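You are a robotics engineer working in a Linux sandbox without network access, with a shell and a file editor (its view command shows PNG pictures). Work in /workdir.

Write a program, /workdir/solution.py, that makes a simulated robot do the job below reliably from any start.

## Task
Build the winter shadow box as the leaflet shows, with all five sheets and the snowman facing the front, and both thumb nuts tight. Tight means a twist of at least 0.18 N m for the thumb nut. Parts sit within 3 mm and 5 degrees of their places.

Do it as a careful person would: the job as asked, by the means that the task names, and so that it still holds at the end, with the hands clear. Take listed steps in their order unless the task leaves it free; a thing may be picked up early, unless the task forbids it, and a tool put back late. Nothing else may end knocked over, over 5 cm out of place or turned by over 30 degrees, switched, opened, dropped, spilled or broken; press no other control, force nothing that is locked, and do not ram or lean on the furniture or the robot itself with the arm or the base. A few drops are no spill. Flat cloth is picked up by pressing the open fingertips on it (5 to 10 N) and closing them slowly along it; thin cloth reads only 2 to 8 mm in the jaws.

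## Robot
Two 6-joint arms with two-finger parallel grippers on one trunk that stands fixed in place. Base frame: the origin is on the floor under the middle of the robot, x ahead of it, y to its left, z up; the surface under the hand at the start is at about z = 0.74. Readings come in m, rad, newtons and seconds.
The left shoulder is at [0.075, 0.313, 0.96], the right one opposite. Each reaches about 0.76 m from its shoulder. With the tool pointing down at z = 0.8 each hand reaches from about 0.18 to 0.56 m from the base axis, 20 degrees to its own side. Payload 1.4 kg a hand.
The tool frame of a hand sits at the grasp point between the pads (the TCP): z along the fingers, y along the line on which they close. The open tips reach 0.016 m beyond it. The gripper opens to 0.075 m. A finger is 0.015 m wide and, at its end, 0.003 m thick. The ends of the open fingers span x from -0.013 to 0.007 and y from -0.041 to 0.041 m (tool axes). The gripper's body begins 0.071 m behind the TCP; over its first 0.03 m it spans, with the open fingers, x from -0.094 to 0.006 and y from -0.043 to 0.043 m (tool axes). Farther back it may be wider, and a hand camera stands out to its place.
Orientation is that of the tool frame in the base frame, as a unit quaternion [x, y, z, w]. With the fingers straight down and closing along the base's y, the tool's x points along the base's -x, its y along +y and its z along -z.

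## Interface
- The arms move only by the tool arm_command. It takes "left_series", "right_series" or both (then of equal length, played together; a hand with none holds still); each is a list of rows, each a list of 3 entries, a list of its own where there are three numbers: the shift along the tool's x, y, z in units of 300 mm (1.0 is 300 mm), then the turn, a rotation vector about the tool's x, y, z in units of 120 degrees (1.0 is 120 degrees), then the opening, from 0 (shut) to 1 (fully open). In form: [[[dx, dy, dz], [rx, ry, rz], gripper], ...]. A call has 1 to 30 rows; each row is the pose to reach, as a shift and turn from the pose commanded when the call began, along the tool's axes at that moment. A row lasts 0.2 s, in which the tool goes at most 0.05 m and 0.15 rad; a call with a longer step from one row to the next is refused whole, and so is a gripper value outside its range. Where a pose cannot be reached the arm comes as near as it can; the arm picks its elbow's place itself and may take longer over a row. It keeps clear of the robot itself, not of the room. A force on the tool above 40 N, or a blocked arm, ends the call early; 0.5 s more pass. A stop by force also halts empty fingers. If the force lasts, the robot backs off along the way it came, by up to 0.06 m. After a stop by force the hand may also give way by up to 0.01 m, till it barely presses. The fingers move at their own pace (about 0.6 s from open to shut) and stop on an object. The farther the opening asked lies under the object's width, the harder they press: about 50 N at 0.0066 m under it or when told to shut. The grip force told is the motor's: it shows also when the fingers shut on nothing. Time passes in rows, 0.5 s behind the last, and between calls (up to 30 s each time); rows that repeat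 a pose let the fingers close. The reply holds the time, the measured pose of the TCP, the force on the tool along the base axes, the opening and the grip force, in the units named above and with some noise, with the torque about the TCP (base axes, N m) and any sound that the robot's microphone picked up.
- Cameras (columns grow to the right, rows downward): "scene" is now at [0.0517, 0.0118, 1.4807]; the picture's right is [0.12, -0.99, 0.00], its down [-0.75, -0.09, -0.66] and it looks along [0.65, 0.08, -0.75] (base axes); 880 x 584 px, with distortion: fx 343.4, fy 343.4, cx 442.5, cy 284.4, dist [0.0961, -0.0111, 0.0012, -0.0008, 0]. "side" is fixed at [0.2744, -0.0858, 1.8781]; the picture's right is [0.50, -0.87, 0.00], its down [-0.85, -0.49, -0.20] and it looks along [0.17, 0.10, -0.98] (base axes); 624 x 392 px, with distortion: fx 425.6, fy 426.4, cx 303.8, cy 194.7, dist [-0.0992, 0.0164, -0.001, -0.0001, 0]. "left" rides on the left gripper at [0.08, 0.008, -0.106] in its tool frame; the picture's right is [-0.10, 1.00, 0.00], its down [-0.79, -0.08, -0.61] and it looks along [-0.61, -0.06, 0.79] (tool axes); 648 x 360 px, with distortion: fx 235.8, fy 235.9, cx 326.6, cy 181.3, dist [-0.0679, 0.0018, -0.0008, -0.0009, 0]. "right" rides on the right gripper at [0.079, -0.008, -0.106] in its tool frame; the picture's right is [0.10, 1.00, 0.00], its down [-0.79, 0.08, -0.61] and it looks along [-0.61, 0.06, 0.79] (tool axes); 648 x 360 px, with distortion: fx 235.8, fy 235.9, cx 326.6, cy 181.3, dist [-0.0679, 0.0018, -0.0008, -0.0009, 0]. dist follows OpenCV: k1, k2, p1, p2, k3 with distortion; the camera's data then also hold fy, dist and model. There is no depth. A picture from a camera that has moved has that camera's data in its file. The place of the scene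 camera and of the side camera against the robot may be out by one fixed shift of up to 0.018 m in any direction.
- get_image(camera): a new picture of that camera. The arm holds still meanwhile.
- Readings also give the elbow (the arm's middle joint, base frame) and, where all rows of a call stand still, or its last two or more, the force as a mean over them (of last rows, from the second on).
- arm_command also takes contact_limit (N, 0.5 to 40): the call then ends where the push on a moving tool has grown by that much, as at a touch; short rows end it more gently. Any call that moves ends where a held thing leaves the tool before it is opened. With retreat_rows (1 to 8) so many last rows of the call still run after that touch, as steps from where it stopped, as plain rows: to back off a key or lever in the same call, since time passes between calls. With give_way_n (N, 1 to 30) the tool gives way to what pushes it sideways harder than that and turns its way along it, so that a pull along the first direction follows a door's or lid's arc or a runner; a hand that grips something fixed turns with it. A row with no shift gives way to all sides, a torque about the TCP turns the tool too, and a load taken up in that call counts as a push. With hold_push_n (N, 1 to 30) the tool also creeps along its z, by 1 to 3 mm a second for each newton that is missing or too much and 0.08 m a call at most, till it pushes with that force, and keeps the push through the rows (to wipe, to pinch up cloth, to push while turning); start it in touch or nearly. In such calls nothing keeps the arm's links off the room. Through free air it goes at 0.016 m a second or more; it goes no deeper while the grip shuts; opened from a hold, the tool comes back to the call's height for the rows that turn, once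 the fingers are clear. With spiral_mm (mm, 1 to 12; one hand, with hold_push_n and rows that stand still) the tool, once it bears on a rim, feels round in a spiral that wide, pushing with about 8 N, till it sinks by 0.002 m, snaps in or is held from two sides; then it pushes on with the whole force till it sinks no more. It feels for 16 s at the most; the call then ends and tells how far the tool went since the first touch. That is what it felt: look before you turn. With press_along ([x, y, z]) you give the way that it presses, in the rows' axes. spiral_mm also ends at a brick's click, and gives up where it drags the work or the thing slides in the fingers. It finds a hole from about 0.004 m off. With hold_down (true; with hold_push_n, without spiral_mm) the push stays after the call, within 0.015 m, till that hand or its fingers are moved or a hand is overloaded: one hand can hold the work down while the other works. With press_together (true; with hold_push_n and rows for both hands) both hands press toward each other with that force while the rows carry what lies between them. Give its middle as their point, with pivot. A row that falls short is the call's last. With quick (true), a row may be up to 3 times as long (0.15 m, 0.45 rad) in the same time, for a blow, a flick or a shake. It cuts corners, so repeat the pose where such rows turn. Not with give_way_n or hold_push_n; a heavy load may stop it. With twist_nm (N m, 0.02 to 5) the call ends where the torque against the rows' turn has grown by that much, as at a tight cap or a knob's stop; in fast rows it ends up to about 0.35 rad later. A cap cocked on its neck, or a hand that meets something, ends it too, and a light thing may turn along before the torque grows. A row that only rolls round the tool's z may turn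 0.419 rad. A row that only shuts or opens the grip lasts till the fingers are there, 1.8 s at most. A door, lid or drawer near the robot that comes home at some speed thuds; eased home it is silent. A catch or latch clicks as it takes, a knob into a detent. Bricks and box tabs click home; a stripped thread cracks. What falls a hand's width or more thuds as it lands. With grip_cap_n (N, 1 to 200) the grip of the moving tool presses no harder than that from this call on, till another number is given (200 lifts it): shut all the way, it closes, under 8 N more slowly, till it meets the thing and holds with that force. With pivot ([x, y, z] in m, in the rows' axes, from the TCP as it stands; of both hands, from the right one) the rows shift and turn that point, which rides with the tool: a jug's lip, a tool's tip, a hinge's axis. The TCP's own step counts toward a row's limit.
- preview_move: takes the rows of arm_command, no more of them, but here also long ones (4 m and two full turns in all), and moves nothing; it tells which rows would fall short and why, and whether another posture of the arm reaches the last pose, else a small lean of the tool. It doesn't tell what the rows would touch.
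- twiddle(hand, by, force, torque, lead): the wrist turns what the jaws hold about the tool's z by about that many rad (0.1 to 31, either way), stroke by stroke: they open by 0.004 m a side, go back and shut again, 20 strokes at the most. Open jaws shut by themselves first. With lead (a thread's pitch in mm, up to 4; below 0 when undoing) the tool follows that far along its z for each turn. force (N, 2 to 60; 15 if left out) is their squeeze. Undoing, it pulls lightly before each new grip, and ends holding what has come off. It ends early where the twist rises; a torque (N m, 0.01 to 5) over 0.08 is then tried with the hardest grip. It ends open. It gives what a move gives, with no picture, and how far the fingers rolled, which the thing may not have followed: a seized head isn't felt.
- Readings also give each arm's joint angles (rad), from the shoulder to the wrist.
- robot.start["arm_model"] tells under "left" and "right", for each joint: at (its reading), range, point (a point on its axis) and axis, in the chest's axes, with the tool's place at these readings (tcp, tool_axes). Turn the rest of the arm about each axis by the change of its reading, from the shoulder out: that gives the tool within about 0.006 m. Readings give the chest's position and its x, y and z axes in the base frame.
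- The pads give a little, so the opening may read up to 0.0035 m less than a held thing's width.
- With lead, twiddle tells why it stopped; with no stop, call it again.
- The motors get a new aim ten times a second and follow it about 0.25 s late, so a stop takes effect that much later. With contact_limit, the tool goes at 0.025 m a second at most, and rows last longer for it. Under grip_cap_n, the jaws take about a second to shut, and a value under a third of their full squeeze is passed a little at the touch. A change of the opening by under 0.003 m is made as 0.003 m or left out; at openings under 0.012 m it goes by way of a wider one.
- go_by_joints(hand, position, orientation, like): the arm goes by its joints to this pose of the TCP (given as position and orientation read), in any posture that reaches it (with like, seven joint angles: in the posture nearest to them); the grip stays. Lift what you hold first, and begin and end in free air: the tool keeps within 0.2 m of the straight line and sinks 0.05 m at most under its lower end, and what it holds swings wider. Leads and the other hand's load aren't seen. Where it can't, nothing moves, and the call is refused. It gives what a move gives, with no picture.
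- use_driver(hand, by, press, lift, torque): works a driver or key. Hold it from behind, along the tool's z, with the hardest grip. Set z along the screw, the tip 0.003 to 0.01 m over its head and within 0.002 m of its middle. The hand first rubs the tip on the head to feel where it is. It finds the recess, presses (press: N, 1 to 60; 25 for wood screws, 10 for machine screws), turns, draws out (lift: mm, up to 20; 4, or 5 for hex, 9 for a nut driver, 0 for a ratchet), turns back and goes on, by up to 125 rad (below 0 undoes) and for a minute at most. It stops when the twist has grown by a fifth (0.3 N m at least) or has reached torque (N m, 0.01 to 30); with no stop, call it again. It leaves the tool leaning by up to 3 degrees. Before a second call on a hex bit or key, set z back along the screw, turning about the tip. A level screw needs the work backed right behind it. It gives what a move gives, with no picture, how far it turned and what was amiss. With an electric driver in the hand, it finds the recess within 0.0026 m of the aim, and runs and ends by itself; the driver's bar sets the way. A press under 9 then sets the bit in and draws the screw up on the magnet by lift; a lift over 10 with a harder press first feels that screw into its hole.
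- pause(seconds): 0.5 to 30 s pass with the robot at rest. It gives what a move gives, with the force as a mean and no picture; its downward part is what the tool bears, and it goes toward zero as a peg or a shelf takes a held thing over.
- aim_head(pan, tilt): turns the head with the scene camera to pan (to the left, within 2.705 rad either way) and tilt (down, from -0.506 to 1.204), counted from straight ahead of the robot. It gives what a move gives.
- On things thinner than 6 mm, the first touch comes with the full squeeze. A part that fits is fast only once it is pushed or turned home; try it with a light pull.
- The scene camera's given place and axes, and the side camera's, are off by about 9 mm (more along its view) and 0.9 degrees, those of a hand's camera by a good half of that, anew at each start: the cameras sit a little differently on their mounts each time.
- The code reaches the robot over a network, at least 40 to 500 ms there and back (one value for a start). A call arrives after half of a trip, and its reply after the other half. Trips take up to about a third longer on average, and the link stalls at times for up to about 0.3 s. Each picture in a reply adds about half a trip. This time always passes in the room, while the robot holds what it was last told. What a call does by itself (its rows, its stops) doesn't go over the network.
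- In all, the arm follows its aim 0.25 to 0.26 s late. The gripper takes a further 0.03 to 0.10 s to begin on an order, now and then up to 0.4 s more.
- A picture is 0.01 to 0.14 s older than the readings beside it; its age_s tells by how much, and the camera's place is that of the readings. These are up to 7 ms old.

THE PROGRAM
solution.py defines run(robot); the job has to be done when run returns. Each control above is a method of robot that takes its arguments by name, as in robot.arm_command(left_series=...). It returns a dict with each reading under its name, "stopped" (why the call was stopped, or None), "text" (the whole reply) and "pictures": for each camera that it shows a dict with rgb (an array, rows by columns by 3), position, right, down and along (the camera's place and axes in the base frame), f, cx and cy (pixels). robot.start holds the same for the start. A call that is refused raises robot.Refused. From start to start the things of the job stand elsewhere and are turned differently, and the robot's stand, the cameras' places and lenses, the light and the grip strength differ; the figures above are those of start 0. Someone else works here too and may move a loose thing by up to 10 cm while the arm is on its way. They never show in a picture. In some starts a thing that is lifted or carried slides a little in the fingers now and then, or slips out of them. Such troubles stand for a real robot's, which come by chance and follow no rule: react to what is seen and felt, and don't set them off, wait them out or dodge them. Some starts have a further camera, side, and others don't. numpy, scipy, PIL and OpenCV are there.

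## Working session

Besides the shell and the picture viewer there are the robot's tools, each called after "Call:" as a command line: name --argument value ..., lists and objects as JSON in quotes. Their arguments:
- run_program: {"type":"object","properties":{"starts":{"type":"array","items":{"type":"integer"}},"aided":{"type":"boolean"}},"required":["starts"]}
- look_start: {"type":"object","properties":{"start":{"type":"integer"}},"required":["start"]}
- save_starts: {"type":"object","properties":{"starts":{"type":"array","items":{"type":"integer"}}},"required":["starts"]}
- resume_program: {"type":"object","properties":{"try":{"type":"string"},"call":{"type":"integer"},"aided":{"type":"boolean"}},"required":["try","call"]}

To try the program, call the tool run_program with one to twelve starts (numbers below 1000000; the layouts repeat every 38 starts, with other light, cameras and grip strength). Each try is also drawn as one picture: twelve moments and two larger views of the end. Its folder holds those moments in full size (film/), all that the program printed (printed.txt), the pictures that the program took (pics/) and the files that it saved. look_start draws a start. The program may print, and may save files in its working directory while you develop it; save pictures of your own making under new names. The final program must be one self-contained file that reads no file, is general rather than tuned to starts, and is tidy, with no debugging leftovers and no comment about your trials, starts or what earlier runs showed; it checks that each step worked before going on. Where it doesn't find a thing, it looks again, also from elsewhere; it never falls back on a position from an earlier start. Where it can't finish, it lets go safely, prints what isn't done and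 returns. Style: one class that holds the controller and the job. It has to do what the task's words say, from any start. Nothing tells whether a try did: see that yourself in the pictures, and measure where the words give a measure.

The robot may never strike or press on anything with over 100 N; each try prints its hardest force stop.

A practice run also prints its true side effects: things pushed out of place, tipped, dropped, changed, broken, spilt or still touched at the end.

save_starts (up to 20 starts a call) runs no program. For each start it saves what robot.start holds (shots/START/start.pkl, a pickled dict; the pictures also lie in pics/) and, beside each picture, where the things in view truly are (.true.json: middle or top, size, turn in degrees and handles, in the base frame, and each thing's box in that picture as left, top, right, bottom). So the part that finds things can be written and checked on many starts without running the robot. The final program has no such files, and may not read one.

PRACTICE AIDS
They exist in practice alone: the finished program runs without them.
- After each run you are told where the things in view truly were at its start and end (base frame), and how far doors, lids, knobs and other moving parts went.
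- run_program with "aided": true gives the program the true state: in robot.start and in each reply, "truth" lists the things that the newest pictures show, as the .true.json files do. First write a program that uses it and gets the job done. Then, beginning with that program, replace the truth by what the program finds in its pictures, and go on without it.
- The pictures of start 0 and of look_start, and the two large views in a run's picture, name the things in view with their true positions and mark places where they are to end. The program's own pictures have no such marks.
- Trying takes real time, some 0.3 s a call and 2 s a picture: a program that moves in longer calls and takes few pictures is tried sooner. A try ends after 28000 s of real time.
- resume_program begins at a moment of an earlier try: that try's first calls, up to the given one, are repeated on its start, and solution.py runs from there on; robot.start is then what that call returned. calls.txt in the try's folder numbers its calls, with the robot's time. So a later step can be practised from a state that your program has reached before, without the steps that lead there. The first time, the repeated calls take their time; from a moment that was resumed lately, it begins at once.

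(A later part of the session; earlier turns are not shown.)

Call:
run_program --starts '[105,111,113]' --aided true

```text
start 105: the program ran to its end; ended at 370 s after 163 calls; force stops 0; side effects: none; picture: runs/045_start105/film.png
truly, at the start (base frame, m): night sky sheet middle [0.532, 0.223, 0.799], turned -90.0 degrees; village sheet middle [0.667, 0.223, 0.799], turned -90.0 degrees; fir wood sheet middle [0.487, 0.223, 0.799], turned -90.0 degrees; snowdrift sheet middle [0.622, 0.223, 0.799], turned -90.0 degrees; front arch sheet middle [0.577, 0.223, 0.799], turned -90.0 degrees; shadow box roof middle [0.635, -0.24, 0.764], turned -90.0 degrees; wooden snowman figure middle [0.389, -0.252, 0.752], turned 61.0 degrees; wooden fir figure middle [0.461, -0.157, 0.779], turned -149.0 degrees; thumb nut middle [0.516, -0.167, 0.755], turned 135.0 degrees; thumb nut middle [0.487, -0.212, 0.755], turned 90.0 degrees
truly, at the end (base frame, m): night sky sheet middle [0.368, 0.223, 0.799], turned -90.0 degrees; village sheet middle [0.503, 0.222, 0.799], turned -90.0 degrees; fir wood sheet middle [0.323, 0.224, 0.799], turned -90.0 degrees; snowdrift sheet middle [0.458, 0.223, 0.799], turned -90.0 degrees; front arch sheet middle [0.413, 0.223, 0.799], turned -90.0 degrees; shadow box roof middle [0.472, -0.24, 0.764], turned -90.0 degrees; wooden snowman figure middle [0.342, 0.027, 0.79], turned -91.0 degrees; wooden fir figure middle [0.296, -0.156, 0.779], turned -148.0 degrees; thumb nut middle [0.352, -0.167, 0.755], turned 135.0 degrees; thumb nut middle [0.323, -0.212, 0.755], turned 90.0 degrees; shadow box frame middle [0.396, -0.013, 0.815], turned -90.0 degrees; shadow box board middle [0.411, -0.012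, 0.751], turned -90.0 degrees
=== end call 163 clock 369.3 cpu 45

start 111: the program ran to its end; ended at 282 s after 128 calls; force stops 0; side effects: none; picture: runs/045_start111/film.png
truly, at the start (base frame, m): night sky sheet middle [0.532, 0.223, 0.799], turned -90.0 degrees; village sheet middle [0.667, 0.223, 0.799], turned -90.0 degrees; fir wood sheet middle [0.487, 0.223, 0.799], turned -90.0 degrees; snowdrift sheet middle [0.622, 0.223, 0.799], turned -90.0 degrees; front arch sheet middle [0.577, 0.223, 0.799], turned -90.0 degrees; shadow box roof middle [0.636, -0.322, 0.764], turned -100.0 degrees; wooden snowman figure middle [0.507, -0.37, 0.778], turned -56.0 degrees; wooden fir figure middle [0.532, -0.214, 0.779], turned 106.0 degrees; thumb nut middle [0.522, -0.152, 0.755], turned 90.0 degrees; thumb nut middle [0.474, -0.261, 0.755], turned 172.0 degrees
truly, at the end (base frame, m): night sky sheet middle [0.358, 0.221, 0.799], turned -91.0 degrees; village sheet middle [0.493, 0.219, 0.799], turned -91.0 degrees; fir wood sheet middle [0.313, 0.221, 0.799], turned -91.0 degrees; snowdrift sheet middle [0.448, 0.22, 0.799], turned -91.0 degrees; front arch sheet middle [0.403, 0.22, 0.799], turned -91.0 degrees; shadow box roof middle [0.462, -0.325, 0.764], turned -100.0 degrees; wooden snowman figure middle [0.332, 0.025, 0.79], turned -90.0 degrees; wooden fir figure middle [0.356, -0.216, 0.779], turned 106.0 degrees; thumb nut middle [0.346, -0.154, 0.755], turned 90.0 degrees; thumb nut middle [0.299, -0.263, 0.755], turned 171.0 degrees; shadow box frame middle [0.385, -0.015, 0.815], turned -91.0 degrees; shadow box board middle [0.4, -0.015, 0.751], turned -91.0 degrees
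=== end call 128 clock 280.8 cpu 35

start 113: the program ran to its end; ended at 314 s after 135 calls; force stops 0; side effects: none; picture: runs/045_start113/film.png
truly, at the start (base frame, m): night sky sheet middle [0.532, 0.223, 0.799], turned -90.0 degrees; village sheet middle [0.667, 0.223, 0.799], turned -90.0 degrees; fir wood sheet middle [0.487, 0.223, 0.799], turned -90.0 degrees; snowdrift sheet middle [0.622, 0.223, 0.799], turned -90.0 degrees; front arch sheet middle [0.577, 0.223, 0.799], turned -90.0 degrees; shadow box roof middle [0.635, -0.24, 0.764], turned -90.0 degrees; wooden snowman figure middle [0.39, -0.06, 0.752], turned -86.0 degrees; wooden fir figure middle [0.5, -0.287, 0.779], turned -162.0 degrees; thumb nut middle [0.533, -0.133, 0.755], turned -105.0 degrees; thumb nut middle [0.497, -0.24, 0.755], turned 108.0 degrees
truly, at the end (base frame, m): night sky sheet middle [0.357, 0.222, 0.799], turned -90.0 degrees; village sheet middle [0.492, 0.222, 0.799], turned -90.0 degrees; fir wood sheet middle [0.312, 0.222, 0.799], turned -90.0 degrees; snowdrift sheet middle [0.447, 0.222, 0.799], turned -90.0 degrees; front arch sheet middle [0.402, 0.222, 0.799], turned -90.0 degrees; shadow box roof middle [0.464, -0.24, 0.764], turned -90.0 degrees; wooden snowman figure middle [0.333, 0.027, 0.79], turned -91.0 degrees; wooden fir figure middle [0.328, -0.288, 0.779], turned -162.0 degrees; thumb nut middle [0.359, -0.134, 0.755], turned -105.0 degrees; thumb nut middle [0.325, -0.241, 0.755], turned 108.0 degrees; shadow box frame middle [0.387, -0.012, 0.815], turned -90.0 degrees; shadow box board middle [0.401, -0.012, 0.751], turned -90.0 degrees
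=== end call 135 clock 312.9 cpu 37
```

```bash
cd /workdir; for r in 045_start105 045_start111 045_start113; do echo "## $r"; ./lg $r | grep "walls\|stop\|haul\|face\|plan\|Starting" | cut -c1-200; done
```

```text
## 045_start105
plan snowman 1.04 right 0.044 [ -96.  -295.    11.7] yaw -2 pitch 44 yaw -80 pitch -38
face 0.08 153
face 0.07 228
face 0.07 -67
face 0.29 -99
face turn TRUE [ 1.2  0.4 -0.5] yaw -1 vs 0.4 tilt 0 vs 0
walls [(0.023, array([ -1.2,   2.2,  -0.1, -14.9,  -5.4,  -7.9])), (0.023, array([ -2.7,   1. ,  -1.4,  11.4, -10.9,  14.7]))]
haul 0 0.0 [[-0.0, 0.0, 0.0], [-0.0, 0.0, 0.0]] [[-3.5, 0.0, -2.0], [-3.5, 0.0, -2.0]]
haul 2 0.13 [[-1.6, 3.6, 0.4], [-2.1, -1.1, 1.4]] [[-3.6, 0.2, -2.0], [-3.7, -0.1, -2.0]]
haul 4 0.27 [[-1.2, 2.8, 0.5], [-0.8, -1.2, 1.4]] [[-3.9, 0.6, -2.0], [-4.0, -0.2, -2.0]]
haul 6 0.42 [[1.3, 1.8, 0.6], [0.5, -2.5, 1.6]] [[-4.0, 1.0, -2.0], [-4.1, -0.3, -2.0]]
haul 8 0.55 [[-0.2, 2.8, 0.5], [0.2, -1.4, 1.7]] [[-3.9, 1.2, -2.0], [-4.1, -0.6, -2.0]]
haul 10 0.69 [[-0.5, 3.6, 0.5], [-0.4, -0.2, 1.5]] [[-3.9, 1.5, -2.0], [-4.0, -0.7, -2.0]]
haul 12 0.83 [[0.8, 1.5, 0.6], [0.5, -1.9, 1.6]] [[-3.9, 1.9, -2.0], [-4.0, -0.8, -2.0]]
face 0.04 -75
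face 0.13 -21
face turn TRUE [-2.7  1.7 -0.5] yaw 0 vs -27.2 tilt 0 vs 0
plan snowman 0.52 right 0.044 [ -96. -325.    9.] yaw 105 pitch 0 yaw -47 pitch 0
face 0.47 28
face turn TRUE [-1.5  0.3 -0.5] yaw -153 vs -151.7 tilt 0 vs 0
plan snowman 0.51 right 0.044 [-54.  40.  21.] yaw 75 pitch 25 yaw 47 pitch 25
face 0.26 -2
face turn TRUE [ 0.1  0.3 -0.5] yaw 179 vs 178.2 tilt 0 vs 0
## 045_start111
face 0.53 217
face turn TRUE [-0.2  1.8 -0.5] yaw -146 vs -145.7 tilt 0 vs 0
plan snowman 0.11 right 0.044 [ -66. -340.    9.] yaw 30 pitch 25 yaw -4 pitch 25
face 0.54 -1
face turn TRUE [ 0.1  0.3 -0.5] yaw -180 vs 179.5 tilt 0 vs 0
walls [(0.0231, array([ -4.3,   1.4,  -0.7,  -9.5, -10.1, -15. ])), (0.0231, array([ 0.1,  0.5, -1.5, 13.9, -8. , 17.5]))]
haul 0 0.0 [[-0.0, 0.0, 0.0], [-0.0, 0.0, 0.0]] [[-3.5, 0.0, -2.0], [-3.5, 0.0, -2.0]]
haul 2 0.13 [[-1.4, 3.0, 1.1], [-1.1, 0.6, 2.1]] [[-3.6, 0.1, -2.0], [-3.6, -0.0, -2.0]]
haul 4 0.26 [[-1.5, 3.1, 1.2], [-0.2, 0.8, 2.1]] [[-3.8, 0.5, -2.0], [-3.6, 0.1, -2.0]]
haul 6 0.4 [[-0.7, 1.1, 1.0], [-0.7, -1.0, 2.0]] [[-4.0, 0.8, -2.0], [-3.7, 0.1, -2.0]]
haul 8 0.53 [[0.3, 1.5, 1.1], [0.2, -0.7, 1.9]] [[-4.1, 0.9, -2.0], [-3.8, -0.0, -2.0]]
haul 10 0.67 [[-0.1, 1.4, 0.7], [-0.2, -0.8, 1.6]] [[-4.1, 1.1, -2.0], [-3.7, -0.2, -2.0]]
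haul 12 0.81 [[1.8, 0.9, 0.7], [1.6, -1.3, 1.7]] [[-4.0, 1.3, -2.0], [-3.6, -0.2, -2.0]]
haul 14 0.93 [[0.2, 1.6, 0.5], [0.3, -0.4, 1.5]] [[-3.7, 1.4, -2.0], [-3.4, -0.4, -2.0]]
face 0.5 183
face turn TRUE [ 2.4 -0.4 -0.5] yaw -179 vs -179.8 tilt 0 vs 0
plan snowman 0.47 right 0.044 [-54.  40.  21.] yaw 45 pitch 25 yaw 46 pitch 25
face 0.31 0
face turn TRUE [ 0.2 -0.5 -0.5] yaw -179 vs 179.7 tilt 0 vs 0
## 045_start113
plan snowman 1.49 right 0.044 [ -96.  -160.    11.8] yaw 2 pitch 44 yaw 120 pitch -38
face 0.39 -29
face turn TRUE [-0.2  0.2 -0.5] yaw -89 vs -88.6 tilt 0 vs 0
walls [(0.023, array([ -1.5,   1.7,   0.6,  -9.9,  -7.9, -10.3])), (0.0232, array([-0.6, -0.4,  0. , 15.4, -6.5, 15.7]))]
haul 0 0.0 [[-0.0, 0.0, 0.0], [-0.0, 0.0, 0.0]] [[-3.5, 0.0, -2.0], [-3.5, 0.0, -2.0]]
haul 2 0.12 [[-0.8, 1.9, 1.8], [-2.2, -1.2, 1.3]] [[-3.5, 0.1, -2.0], [-3.7, -0.1, -2.0]]
haul 4 0.27 [[0.9, 2.1, 1.8], [-0.3, -0.6, 1.4]] [[-3.5, 0.4, -2.0], [-3.9, -0.2, -2.0]]
haul 6 0.4 [[0.1, 2.0, 1.7], [-0.9, -0.8, 1.2]] [[-3.4, 0.6, -2.0], [-3.9, -0.3, -2.0]]
haul 8 0.54 [[1.0, 1.5, 1.7], [-0.5, -0.9, 1.1]] [[-3.4, 0.8, -2.0], [-4.0, -0.4, -2.0]]
haul 10 0.68 [[0.8, 1.0, 1.6], [0.2, -1.5, 0.9]] [[-3.3, 1.0, -2.0], [-4.1, -0.5, -2.0]]
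haul 12 0.82 [[1.0, 1.0, 1.8], [0.3, -0.9, 1.1]] [[-3.1, 1.1, -2.0], [-4.2, -0.7, -2.0]]
haul 14 0.95 [[1.5, 1.1, 1.5], [0.1, -0.9, 0.8]] [[-3.0, 1.3, -2.0], [-4.2, -0.8, -2.0]]
face 0.34 -87
face turn TRUE [ 0.6  1.  -0.5] yaw -88 vs -86.7 tilt 0 vs 0
plan snowman 1.04 right 0.044 [-54.  40.  21.] yaw 135 pitch 25 yaw 42 pitch 25
face 0.37 -2
face turn TRUE [-0.3 -0.7 -0.5] yaw 179 vs 178.2 tilt 0 vs 0
```

```bash
cd /workdir && grep -l "slipped out" runs/*/log.txt | tr '\n' ' '; for r in $(grep -l "slipped out" runs/0[34]*/log.txt | cut -d/ -f2); do echo "## $r"; ./lg $r | grep -B4 -A3 "slipped out" | cut -c1-210; done | head -80
```

```text
runs/040_start75/log.txt runs/043_start100/log.txt runs/043_start104/log.txt ## 040_start75
at grasp [ 0.4 -0.3 -1.5  4.1  2.5  1.6]
gripped 0.024 [ 1.2 -0.  -0.9  4.7  0.7  2.8]
[311 p76] held first nut resting 1.0 33 [ 0.9 -0.  -0.  -3.  27.9  0.1] TRUE [-0.6 -1.  -0.3] yaw 18 vs 0.3 tilt 0 vs 2
stop stopped in row 7 (right hand): the held thing left the tool; the commanded pose is now the measured one []
Starting over: the first nut has slipped out of the fingers
[315 p77] sight scene 0.07 0.93 674 [-10.1   0.1  20.   -4.5  13.5   7.9]
find first nut scene []
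[318 p78] sight scene 0.07 0.92 708 [-10.7   5.4  19.1   0.4  13.    8.7]
## 043_start100
at grasp [ 1.4 -0.9 -0.1  4.   2.2  7. ]
gripped 0.024 [ 2.  -0.6  0.8  3.   5.2  4.6]
[337 p82] held first nut resting 1.0 32 [ 1.1  0.1 -0.  -5.6 16.9  0.2] TRUE [-0.4 -0.2 -0.3] yaw 1 vs 4.1 tilt 0 vs 1
stop stopped in row 8 (right hand): the held thing left the tool; the commanded pose is now the measured one []
Starting over: the first nut has slipped out of the fingers
[342 p83] sight scene 0.07 0.9 672 [-1.6 -3.  18.6 -8.5 -1.8 11.8]
find first nut scene [(0.86, 0.93, 1.0, False)]
[345 p84] sight right 0.0 0.9 186 [ 0.6 -0.8  0.   0.7 -1.4  1.5]
## 043_start104
at grasp [-0.1  0.3  1.3  0.8  5.9  5.7]
gripped 0.0238 [-0.5  0.4  1.4  0.4  4.4  5.6]
[301 p74] held first nut resting 0.87 39 [ 0.   0.1  0.  -3.1  0.8  0.1] TRUE [ 0.1 -1.9 -0.8] yaw 72 vs 80.0 tilt 0 vs 0
stop stopped in row 7 (right hand): the held thing left the tool; the commanded pose is now the measured one []
Starting over: the first nut has slipped out of the fingers
[305 p75] sight scene 0.07 0.9 667 [ -9.9   2.   23.6   4.6  -7.3 -18.4]
find first nut scene []
[308 p76] sight scene 0.07 0.91 703 [ -7.    4.7  23.7   4.8  -7.9 -18.1]
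```

```bash
cd /workdir && for f in runs/03[6-9]*/log.txt runs/04[0-3]*/log.txt; do r=$(echo $f | cut -d/ -f2); n=$(./lg $r | awk '/=== pulled/{p=1} p&&/^find |\] find /{print}' | wc -l); [ $n -gt 0 ] && echo -n "$r:$n "; done; echo; cat src/d_colour.py; sed -n 1,180p src/c_vision.py | grep -n "^def \|\"\"\""
```

```text
038_start7:52 040_start75:2 040_start92:3 040_start95:42 043_start100:1 043_start104:2 


def ramp(value, zero, one):
    return np.clip((value - zero) / (one - zero), 0, 1)


def colour_maps(view):
    """For each of the kit's colours, how much each pixel has it."""
    red, green, blue = np.log(cv2.GaussianBlur(view.rgb.astype(np.float32), (0, 0), 0.6) + 6).transpose(2, 0, 1)
    warm, cold, free = red - green, blue - green, view.covered == 0
    grey = free & (np.abs(warm) < 0.2) & (np.abs(cold) < 0.2)
    if grey.mean() > 0.05:
        warm, cold = warm - np.median(warm[grey]), cold - np.median(cold[grey])
    light = green - np.median(green[free])
    maps = {"pink": ramp(warm, 0.08, 0.35) * ramp(cold, -0.06, 0.1) * ramp(warm - cold, 0.8, 0.55)
            * ramp(warm - cold, -0.1, 0.05),
            "green": ramp(-warm, 0.2, 0.5) * ramp(-cold, 0.1, 0.3),
            "yellow": ramp(-cold, 0.55, 0.95) * ramp(warm, 0.6, 0.42) * ramp(warm, -0.1, 0.08),
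            "red": ramp(warm - np.abs(cold), 0.5, 0.9),
            "blue": ramp(cold, 0.25, 0.5) * ramp(warm, 0.0, -0.2),
            "purple": ramp(cold, 0.3, 0.6) * ramp(warm, 0.0, 0.15),
            "white": ramp(np.hypot(warm, cold), 0.3, 0.15) * ramp(light, -0.7, 0.0),
            "black": ramp(light, -0.45, -0.95)}
    maps["wood"] = ramp(warm - cold, 0.15, 0.3) * ramp(warm - cold, 1.3, 0.9)
    maps.update({"not " + colour: 1 - maps[colour] for colour in ("yellow", "wood")})
    return {colour: (image * free).astype(np.float32) for colour, image in maps.items()}


def peaks(image, blur, least, count):
    """The pixels of the highest hills of a map."""
    soft = cv2.GaussianBlur(image, (0, 0), blur)
    rows, columns = np.nonzero((soft == cv2.dilate(soft, np.ones((int(4 * blur) | 1,) * 2))) & (soft > least))
    return np.c_[columns, rows][np.argsort(-soft[rows, columns])[:count]].astype(float)


def paint_scores(view, maps, paint, poses):
    """How well a part's colours show at each of many poses, from 0 to 1."""
    seen, scores = inv(view.pose) @ poses, []
    for colour, dots in paint.items():
        points = np.einsum("nij,kj->nki", seen[:, :3, :3], dots[:, :3]) + seen[:, None, :3, 3]
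        facing = np.maximum(-(np.einsum("nij,kj->nki", seen[:, :3, :3], dots[:, 3:]) * unit(points)).sum(-1), 0)
        shown = lookup(view, maps[colour], to_pixels(view, points))
        scores.append(((shown * facing).sum(1) + 0.3) / (facing.sum(1) + 0.6))
    return np.exp(np.mean(np.log(np.array(scores) + 0.01), 0))


def bar_colour(view, maps, name, T):
    """How much a sheet's colour shows where its top bar would be."""
    bar = apply(T, line((-2, -55, 94), (-2, 55, 94), 20)[:, :3])
    return lookup(view, maps[SHEET_COLOURS[name]], project(view, bar)).mean()


def scatter(centre, span, count, turns):
    """Poses on a level grid round a point, with each of the given rotations."""
    steps = np.linspace(-span, span, count)
    poses = np.tile(np.eye(4), (len(turns), count, count, 1, 1))
    poses[..., :3, :3] = np.array(turns)[:, None, None]
    poses[..., :3, 3] = centre + np.stack(np.broadcast_arrays(steps[:, None], steps, 0.0), -1)
    return poses.reshape(-1, 4, 4)
4:def make_view(picture):
15:def to_pixels(view, seen):
16:    """Pixels of points that are given in the camera's axes."""
26:def project(view, points):
30:def rays(view, pixels):
31:    """Base-frame directions through the pixels."""
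39:def at_height(view, pixels, z):
44:def lookup(view, image, pixels):
45:    """Nearest-pixel values of a map; zero outside the picture."""
52:def in_sight(view, points, solids=()):
53:    """Which points lie in the picture, hidden neither by the robot nor by one of the solids."""
68:def cover(view, points, margin):
69:    """Marks the convex body with these corners as blocking the view."""
78:def visible(view, outline, solids):
79:    """The rows of an outline that show, with their pixels and the edges' normals in the picture."""
87:def probe(view, pixels, normals, reach):
88:    """Distance along each normal to the likeliest edge within reach, and the weight that edge deserves."""
104:def fit_pose(views, outline_of, start, spread_of_start, solids=(), own=(), reaches=(6, 4, 3, 2, 2)):
105:    """Fits a rigid thing to the edges in some views.
109:    """
137:def edge_maps(view):
138:    """For eight directions of the normal, how much each pixel stands out as an edge."""
150:def edge_scores(view, maps, seen, normals):
151:    """The mean edge merit of each of several placings of the same outline points, given in the camera's axes."""
157:def swings(view, outline, solids, span):
158:    """The few turns about the camera, of up to span, that bring an outline best onto the picture's edges."""
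171:def fit_box(view, box, solids, span=0.0, roof=None):
172:    """Fits the frame in a view; a search, as far round as span, goes by the board as well."""
```

```bash
cd /workdir && cat > t73.py <<'E'
import pickle,glob,sys,numpy as np
from types import SimpleNamespace
for f in sorted(sum([glob.glob(f'runs/{p}*/rec.pkl') for p in sys.argv[1:]],[])):
    rec=pickle.load(open(f,'rb'))[0]; last={}; out=[]
    for k,(cam,png,d,tr,st) in enumerate(rec):
        s=pickle.loads(st); box=s['state'][48:50]
        held=[n for n,t in s['things'].items() if t.hand]; tried=[n for n,_ in s.get('tried',[])]
        for t in tr:
            n=t['name']
            if 'nut' in n:
                if any('nut' in x for x in tried+held): continue
                c=np.array(t['centre']); old=last.setdefault('nuts',[])
                if len(old)>=2 and min(np.linalg.norm((c-o)[1:]) for o in old)>0.012: out.append((k,'nut',c.round(3).tolist())); old.append(c)
                elif len(old)<2 and all(np.linalg.norm(c-o)>0.012 for o in old): old.append(c)
                continue
            key=next((x for x in ('snowman','fir figure','roof','night sky','village','fir wood','snowdrift','front arch','leaflet') if x in n),None)
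            if key is None: continue
            mine='fir' if key=='fir figure' else key
            c=np.array(t['centre'])
            if mine in held or any(x==mine for x in tried[:-1]) : last.pop(key,None); continue
            if key in last:
                dd=c-last[key][0]; db=box-last[key][1]
                if min(np.linalg.norm(dd[:2]),np.linalg.norm(dd[:2]-db))>0.02 and k>2: out.append((k,key,(dd*1000).round().tolist(),(db*1000).round().tolist()))
            last[key]=c,box
    print(f.split('/')[1],out[:3])
E
python3 t73.py 040 043 2>&1 | cut -c1-260
```

```text
040_start41 [(94, 'nut', [0.4, 0.016, 0.883]), (105, 'nut', [0.401, -0.141, 0.883])]
040_start58 [(103, 'nut', [0.413, 0.066, 0.883]), (116, 'nut', [0.413, -0.091, 0.883])]
040_start75 [(86, 'nut', [0.409, 0.065, 0.883]), (95, 'nut', [0.371, -0.175, 0.755]), (102, 'nut', [0.409, -0.092, 0.883])]
040_start80 [(85, 'nut', [0.402, 0.117, 0.883]), (96, 'nut', [0.403, -0.039, 0.883])]
040_start81 [(89, 'nut', [0.405, 0.068, 0.883]), (100, 'nut', [0.407, -0.09, 0.883])]
040_start82 [(76, 'nut', [0.379, -0.203, 0.755]), (100, 'nut', [0.392, 0.067, 0.883]), (112, 'nut', [0.391, -0.09, 0.883])]
040_start84 [(83, 'nut', [0.402, 0.116, 0.883]), (97, 'nut', [0.401, -0.041, 0.883])]
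040_start87 [(79, 'nut', [0.405, 0.067, 0.883]), (90, 'nut', [0.404, -0.09, 0.883])]
040_start89 [(86, 'nut', [0.403, 0.016, 0.883]), (98, 'nut', [0.405, -0.14, 0.883])]
040_start90 [(80, 'nut', [0.406, 0.017, 0.883]), (92, 'nut', [0.405, -0.14, 0.883])]
040_start92 [(100, 'nut', [0.38, -0.172, 0.755]), (107, 'nut', [0.394, 0.068, 0.883]), (118, 'nut', [0.394, -0.089, 0.883])]
040_start95 [(80, 'nut', [0.404, 0.114, 0.883]), (91, 'nut', [0.414, -0.033, 0.883]), (135, 'nut', [0.523, -0.018, 0.883])]
043_start100 []
043_start104 []
043_start105 []
043_start107 []
043_start109 []
043_start111 []
043_start112 []
043_start113 []
043_start86 []
043_start92 []
043_start95 []
043_start97 []
```

```bash
cd /workdir && ./lg 040_start92 | awk '/=== roof/{p=1} p' | head -32 | cut -c1-190; for f in runs/038*/log.txt runs/04[0-3]*/log.txt; do r=$(echo $f | cut -d/ -f2); n=$(./lg $r | awk '/=== prepared/{p=1} /=== cleared/{p=0} p&&/find /{print}' | wc -l); [ $n -gt 0 ] && echo -n "$r:$n "; done; echo; ./lg 038_start39 | awk '/=== snowdrift/{p=1} p' | head -24 | cut -c1-190
```

```text
=== roof call 468 clock 790.8 cpu 55
[471 p95] sight right 0.0 0.84 243 [ 0.3  0.2 -1.1 -4.7  2.1 -1.3]
refit first nut 0.92 60 [ 1.8 -0.  -1.5] TRUE [-1.8 -0.   0.9] yaw -9 vs -8.1 tilt 0 vs 0
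plan first nut 1.81 right 0.044 [   9. -160.    9.] yaw 75 pitch 47 yaw 23 pitch 47
[474 p96] refit first nut 0.81 69 [-1.7  2.3  0.3] TRUE [ 0.9 -1.8 -0.8] yaw -9 vs -8.1 tilt 0 vs 0
approach [0.9 1.5 1. ]
[477 p97] refit first nut 0.83 71 [-0.4 -2.   0.7] TRUE [ 1.2 -0.7 -1.2] yaw -9 vs -8.1 tilt 0 vs 0
approach [-3.8 -0.9 -1.9]
approach [-3.7 -0.7 -1.7]
approach [-0.9 -0.9 -0.1]
at grasp [-0.8 -0.6  0.8  4.7 -1.9 -6.1]
gripped 0.0241 [-1.4 -1.4  1.1  7.1 -4.4 -4.3]
[484 p98] held first nut resting 0.59 46 [ 0.1 -0.   0.  -3.4 27.2  0. ] TRUE [-0.6 -2.9  0.8] yaw -8 vs -8.1 tilt 0 vs 2
[487 p99] sight right 0.0 0.88 185 [-0.7  0.8 -0.7 -0.9  8.3  3.2]
held first nut  0.66 47 [-0.  -0.3  0.3 -3.2 12.5  0.5] TRUE [-3.4 -0.2 -0.2] yaw -60 vs -60.3 tilt 0 vs 1
hover [ -1.1  -2.8   4.7 -11.2   3.6   0.4]
lowered [-0.2  0.4  0.   3.   1.1  1.5]
[495 p100] sight right 0.0 0.84 284 [ 0.1 -0.9  0.1 -7.3 -1.2  3. ]
refit first nut 0.92 61 [-1.8 -0.4 -1.8] TRUE [-1.2 -0.6  1.3] yaw -60 vs -60.0 tilt 0 vs 0
plan first nut 0.86 right 0.044 [ 20.   78.3 131. ] yaw 0 pitch 15 yaw 40 pitch 15
[498 p101] refit first nut 0.9 61 [ 1.9  0.2 -0.3] TRUE [-2.  -0.4 -0.2] yaw -60 vs -60.0 tilt 0 vs 0
approach [-0.3  0.8 -0. ]
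[500 p102] refit first nut 0.89 61 [ 0.9  0.  -0.5] TRUE [-2.5 -0.4 -0. ] yaw -60 vs -60.0 tilt 0 vs 0
approach [0.5 0.3 0.6]
at grasp [ 0.6 -0.3  0.5  1.   0.8 -1.1]
gripped 0.0245 [-0.7  0.1  0.7 -1.3 -4.7 -1.8]
[503 p103] held first nut resting 1.0 33 [ 0.4  0.2 -0.   1.1 -2.3 -0.2] TRUE [-2.6 -0.8 -0.5] yaw -60 vs -59.9 tilt 0 vs 0
[507 p104] sight right 0.0 0.72 226 [-0.7 -0.3  1.  -8.5  7.3 -1.4]
held first nut  1.0 35 [ 0.1 -0.2 -0.1  0.9 10.2  0.2] TRUE [-1.  -0.4 -0.2] yaw -20 vs -19.7 tilt 0 vs 0
hover [ 1.1  1.3  9.2  8.2 -6.6 -5.7]
lowered [-0.1 -1.1 -2.   0.1 -1.4  2.6]
[510 p105] sight right 0.0 0.75 248 [-0.4  0.9 -0.8 -0.3  3.6  9.7]
038_start75:12 
=== snowdrift call 277 clock 539.9 cpu 56
sits front arch [ 34. 235. -12.] TRUE [ 2. -0.  0.] yaw -180 vs 0.0 tilt 0 vs 0
plan front arch 0.6 left 0.022 [-20.   0.  21.] yaw -90 pitch 25 yaw -90 pitch 25
[280 p68] refit front arch 0.97 68 [ 0.1 -0.3  0.2] TRUE [ 1.7  0.3 -0.2] yaw -180 vs 0.0 tilt 0 vs 0
approach [-1.8 -1.  -0.3]
[282 p69] refit front arch 0.93 68 [ 0.6 -0.  -0.1] TRUE [1.  0.5 0.1] yaw -180 vs -0.1 tilt 0 vs 0
approach [-0.9  0.3  0.1]
at grasp [-0.2  0.8  0.2 -5.6 -1.4 -0.4]
gripped 0.003 [ 0.2  1.4  1.1 -8.5 -1.2  1.1]
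stop stopped in row 6 (left hand): the held thing left the tool; the commanded pose is now the measured one []
[291 p70] sight left 0.0 0.88 234 [ 1.5 -0.3 -0.5  2.  -2.5  0.2]
refit front arch 0.81 47 [-0.2 -2.8 -0.6] TRUE [ 69.4   9.8 -33.3] yaw 178 vs 0.0 tilt 90 vs 5
[294 p71] sight left 0.0 0.91 56 [-0.7 -1.7  0.8 -7.8 -3.7 -6.5]
refit front arch 0.8 70 [ 2.8  0.8 -1.8] TRUE [ 62.9   8.9 -32.2] yaw 178 vs 0.0 tilt 90 vs 0
[297 p72] sight left 0.0 0.96 276 [ 0.2  0.4 -0.7  1.9 -0.1  0.4]
refit front arch 0.7 56 [-3.7 -0.2  0.5] TRUE [ 28.2   7.2 -34.3] yaw 178 vs 0.0 tilt 90 vs 5
[300 p73] sight left 0.0 0.96 70 [-0.7 -1.4 -0.2  0.3  0.6 -6.7]
refit front arch 0.71 70 [ 0.6  2.  -3.7] TRUE [ 27.1   5.4 -30.1] yaw 178 vs -0.2 tilt 90 vs 5
[303 p74] sight left 0.0 0.91 181 [ 0.2 -1.3 -0.4 -2.5 -2.3 -0.8]
refit front arch 0.57 49 [-0.4 -0.3 -0.6] TRUE [110.7   7.3 -33.4] yaw 178 vs -0.0 tilt 90 vs 0
[306 p75] sight left 0.0 0.9 68 [-1.7 -0.6  1.2 -5.7 -1.9 -9.4]
refit front arch 0.64 73 [ 0.1  0.1 -0.1] TRUE [109.8   6.9 -33.9] yaw 178 vs -0.0 tilt 90 vs 0
[309 p76] sight left 0.0 0.94 279 [ 0.3  0.1 -0.7  1.3  0.2  0.3]
refit front arch 0.81 48 [-0.5 -1.6 -0.6] TRUE [-19.5   8.6 -33.2] yaw 178 vs -0.0 tilt 90 vs 6
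```

```bash
cd /workdir && python3 mk.py b1.py
```

```text
(no output)
```

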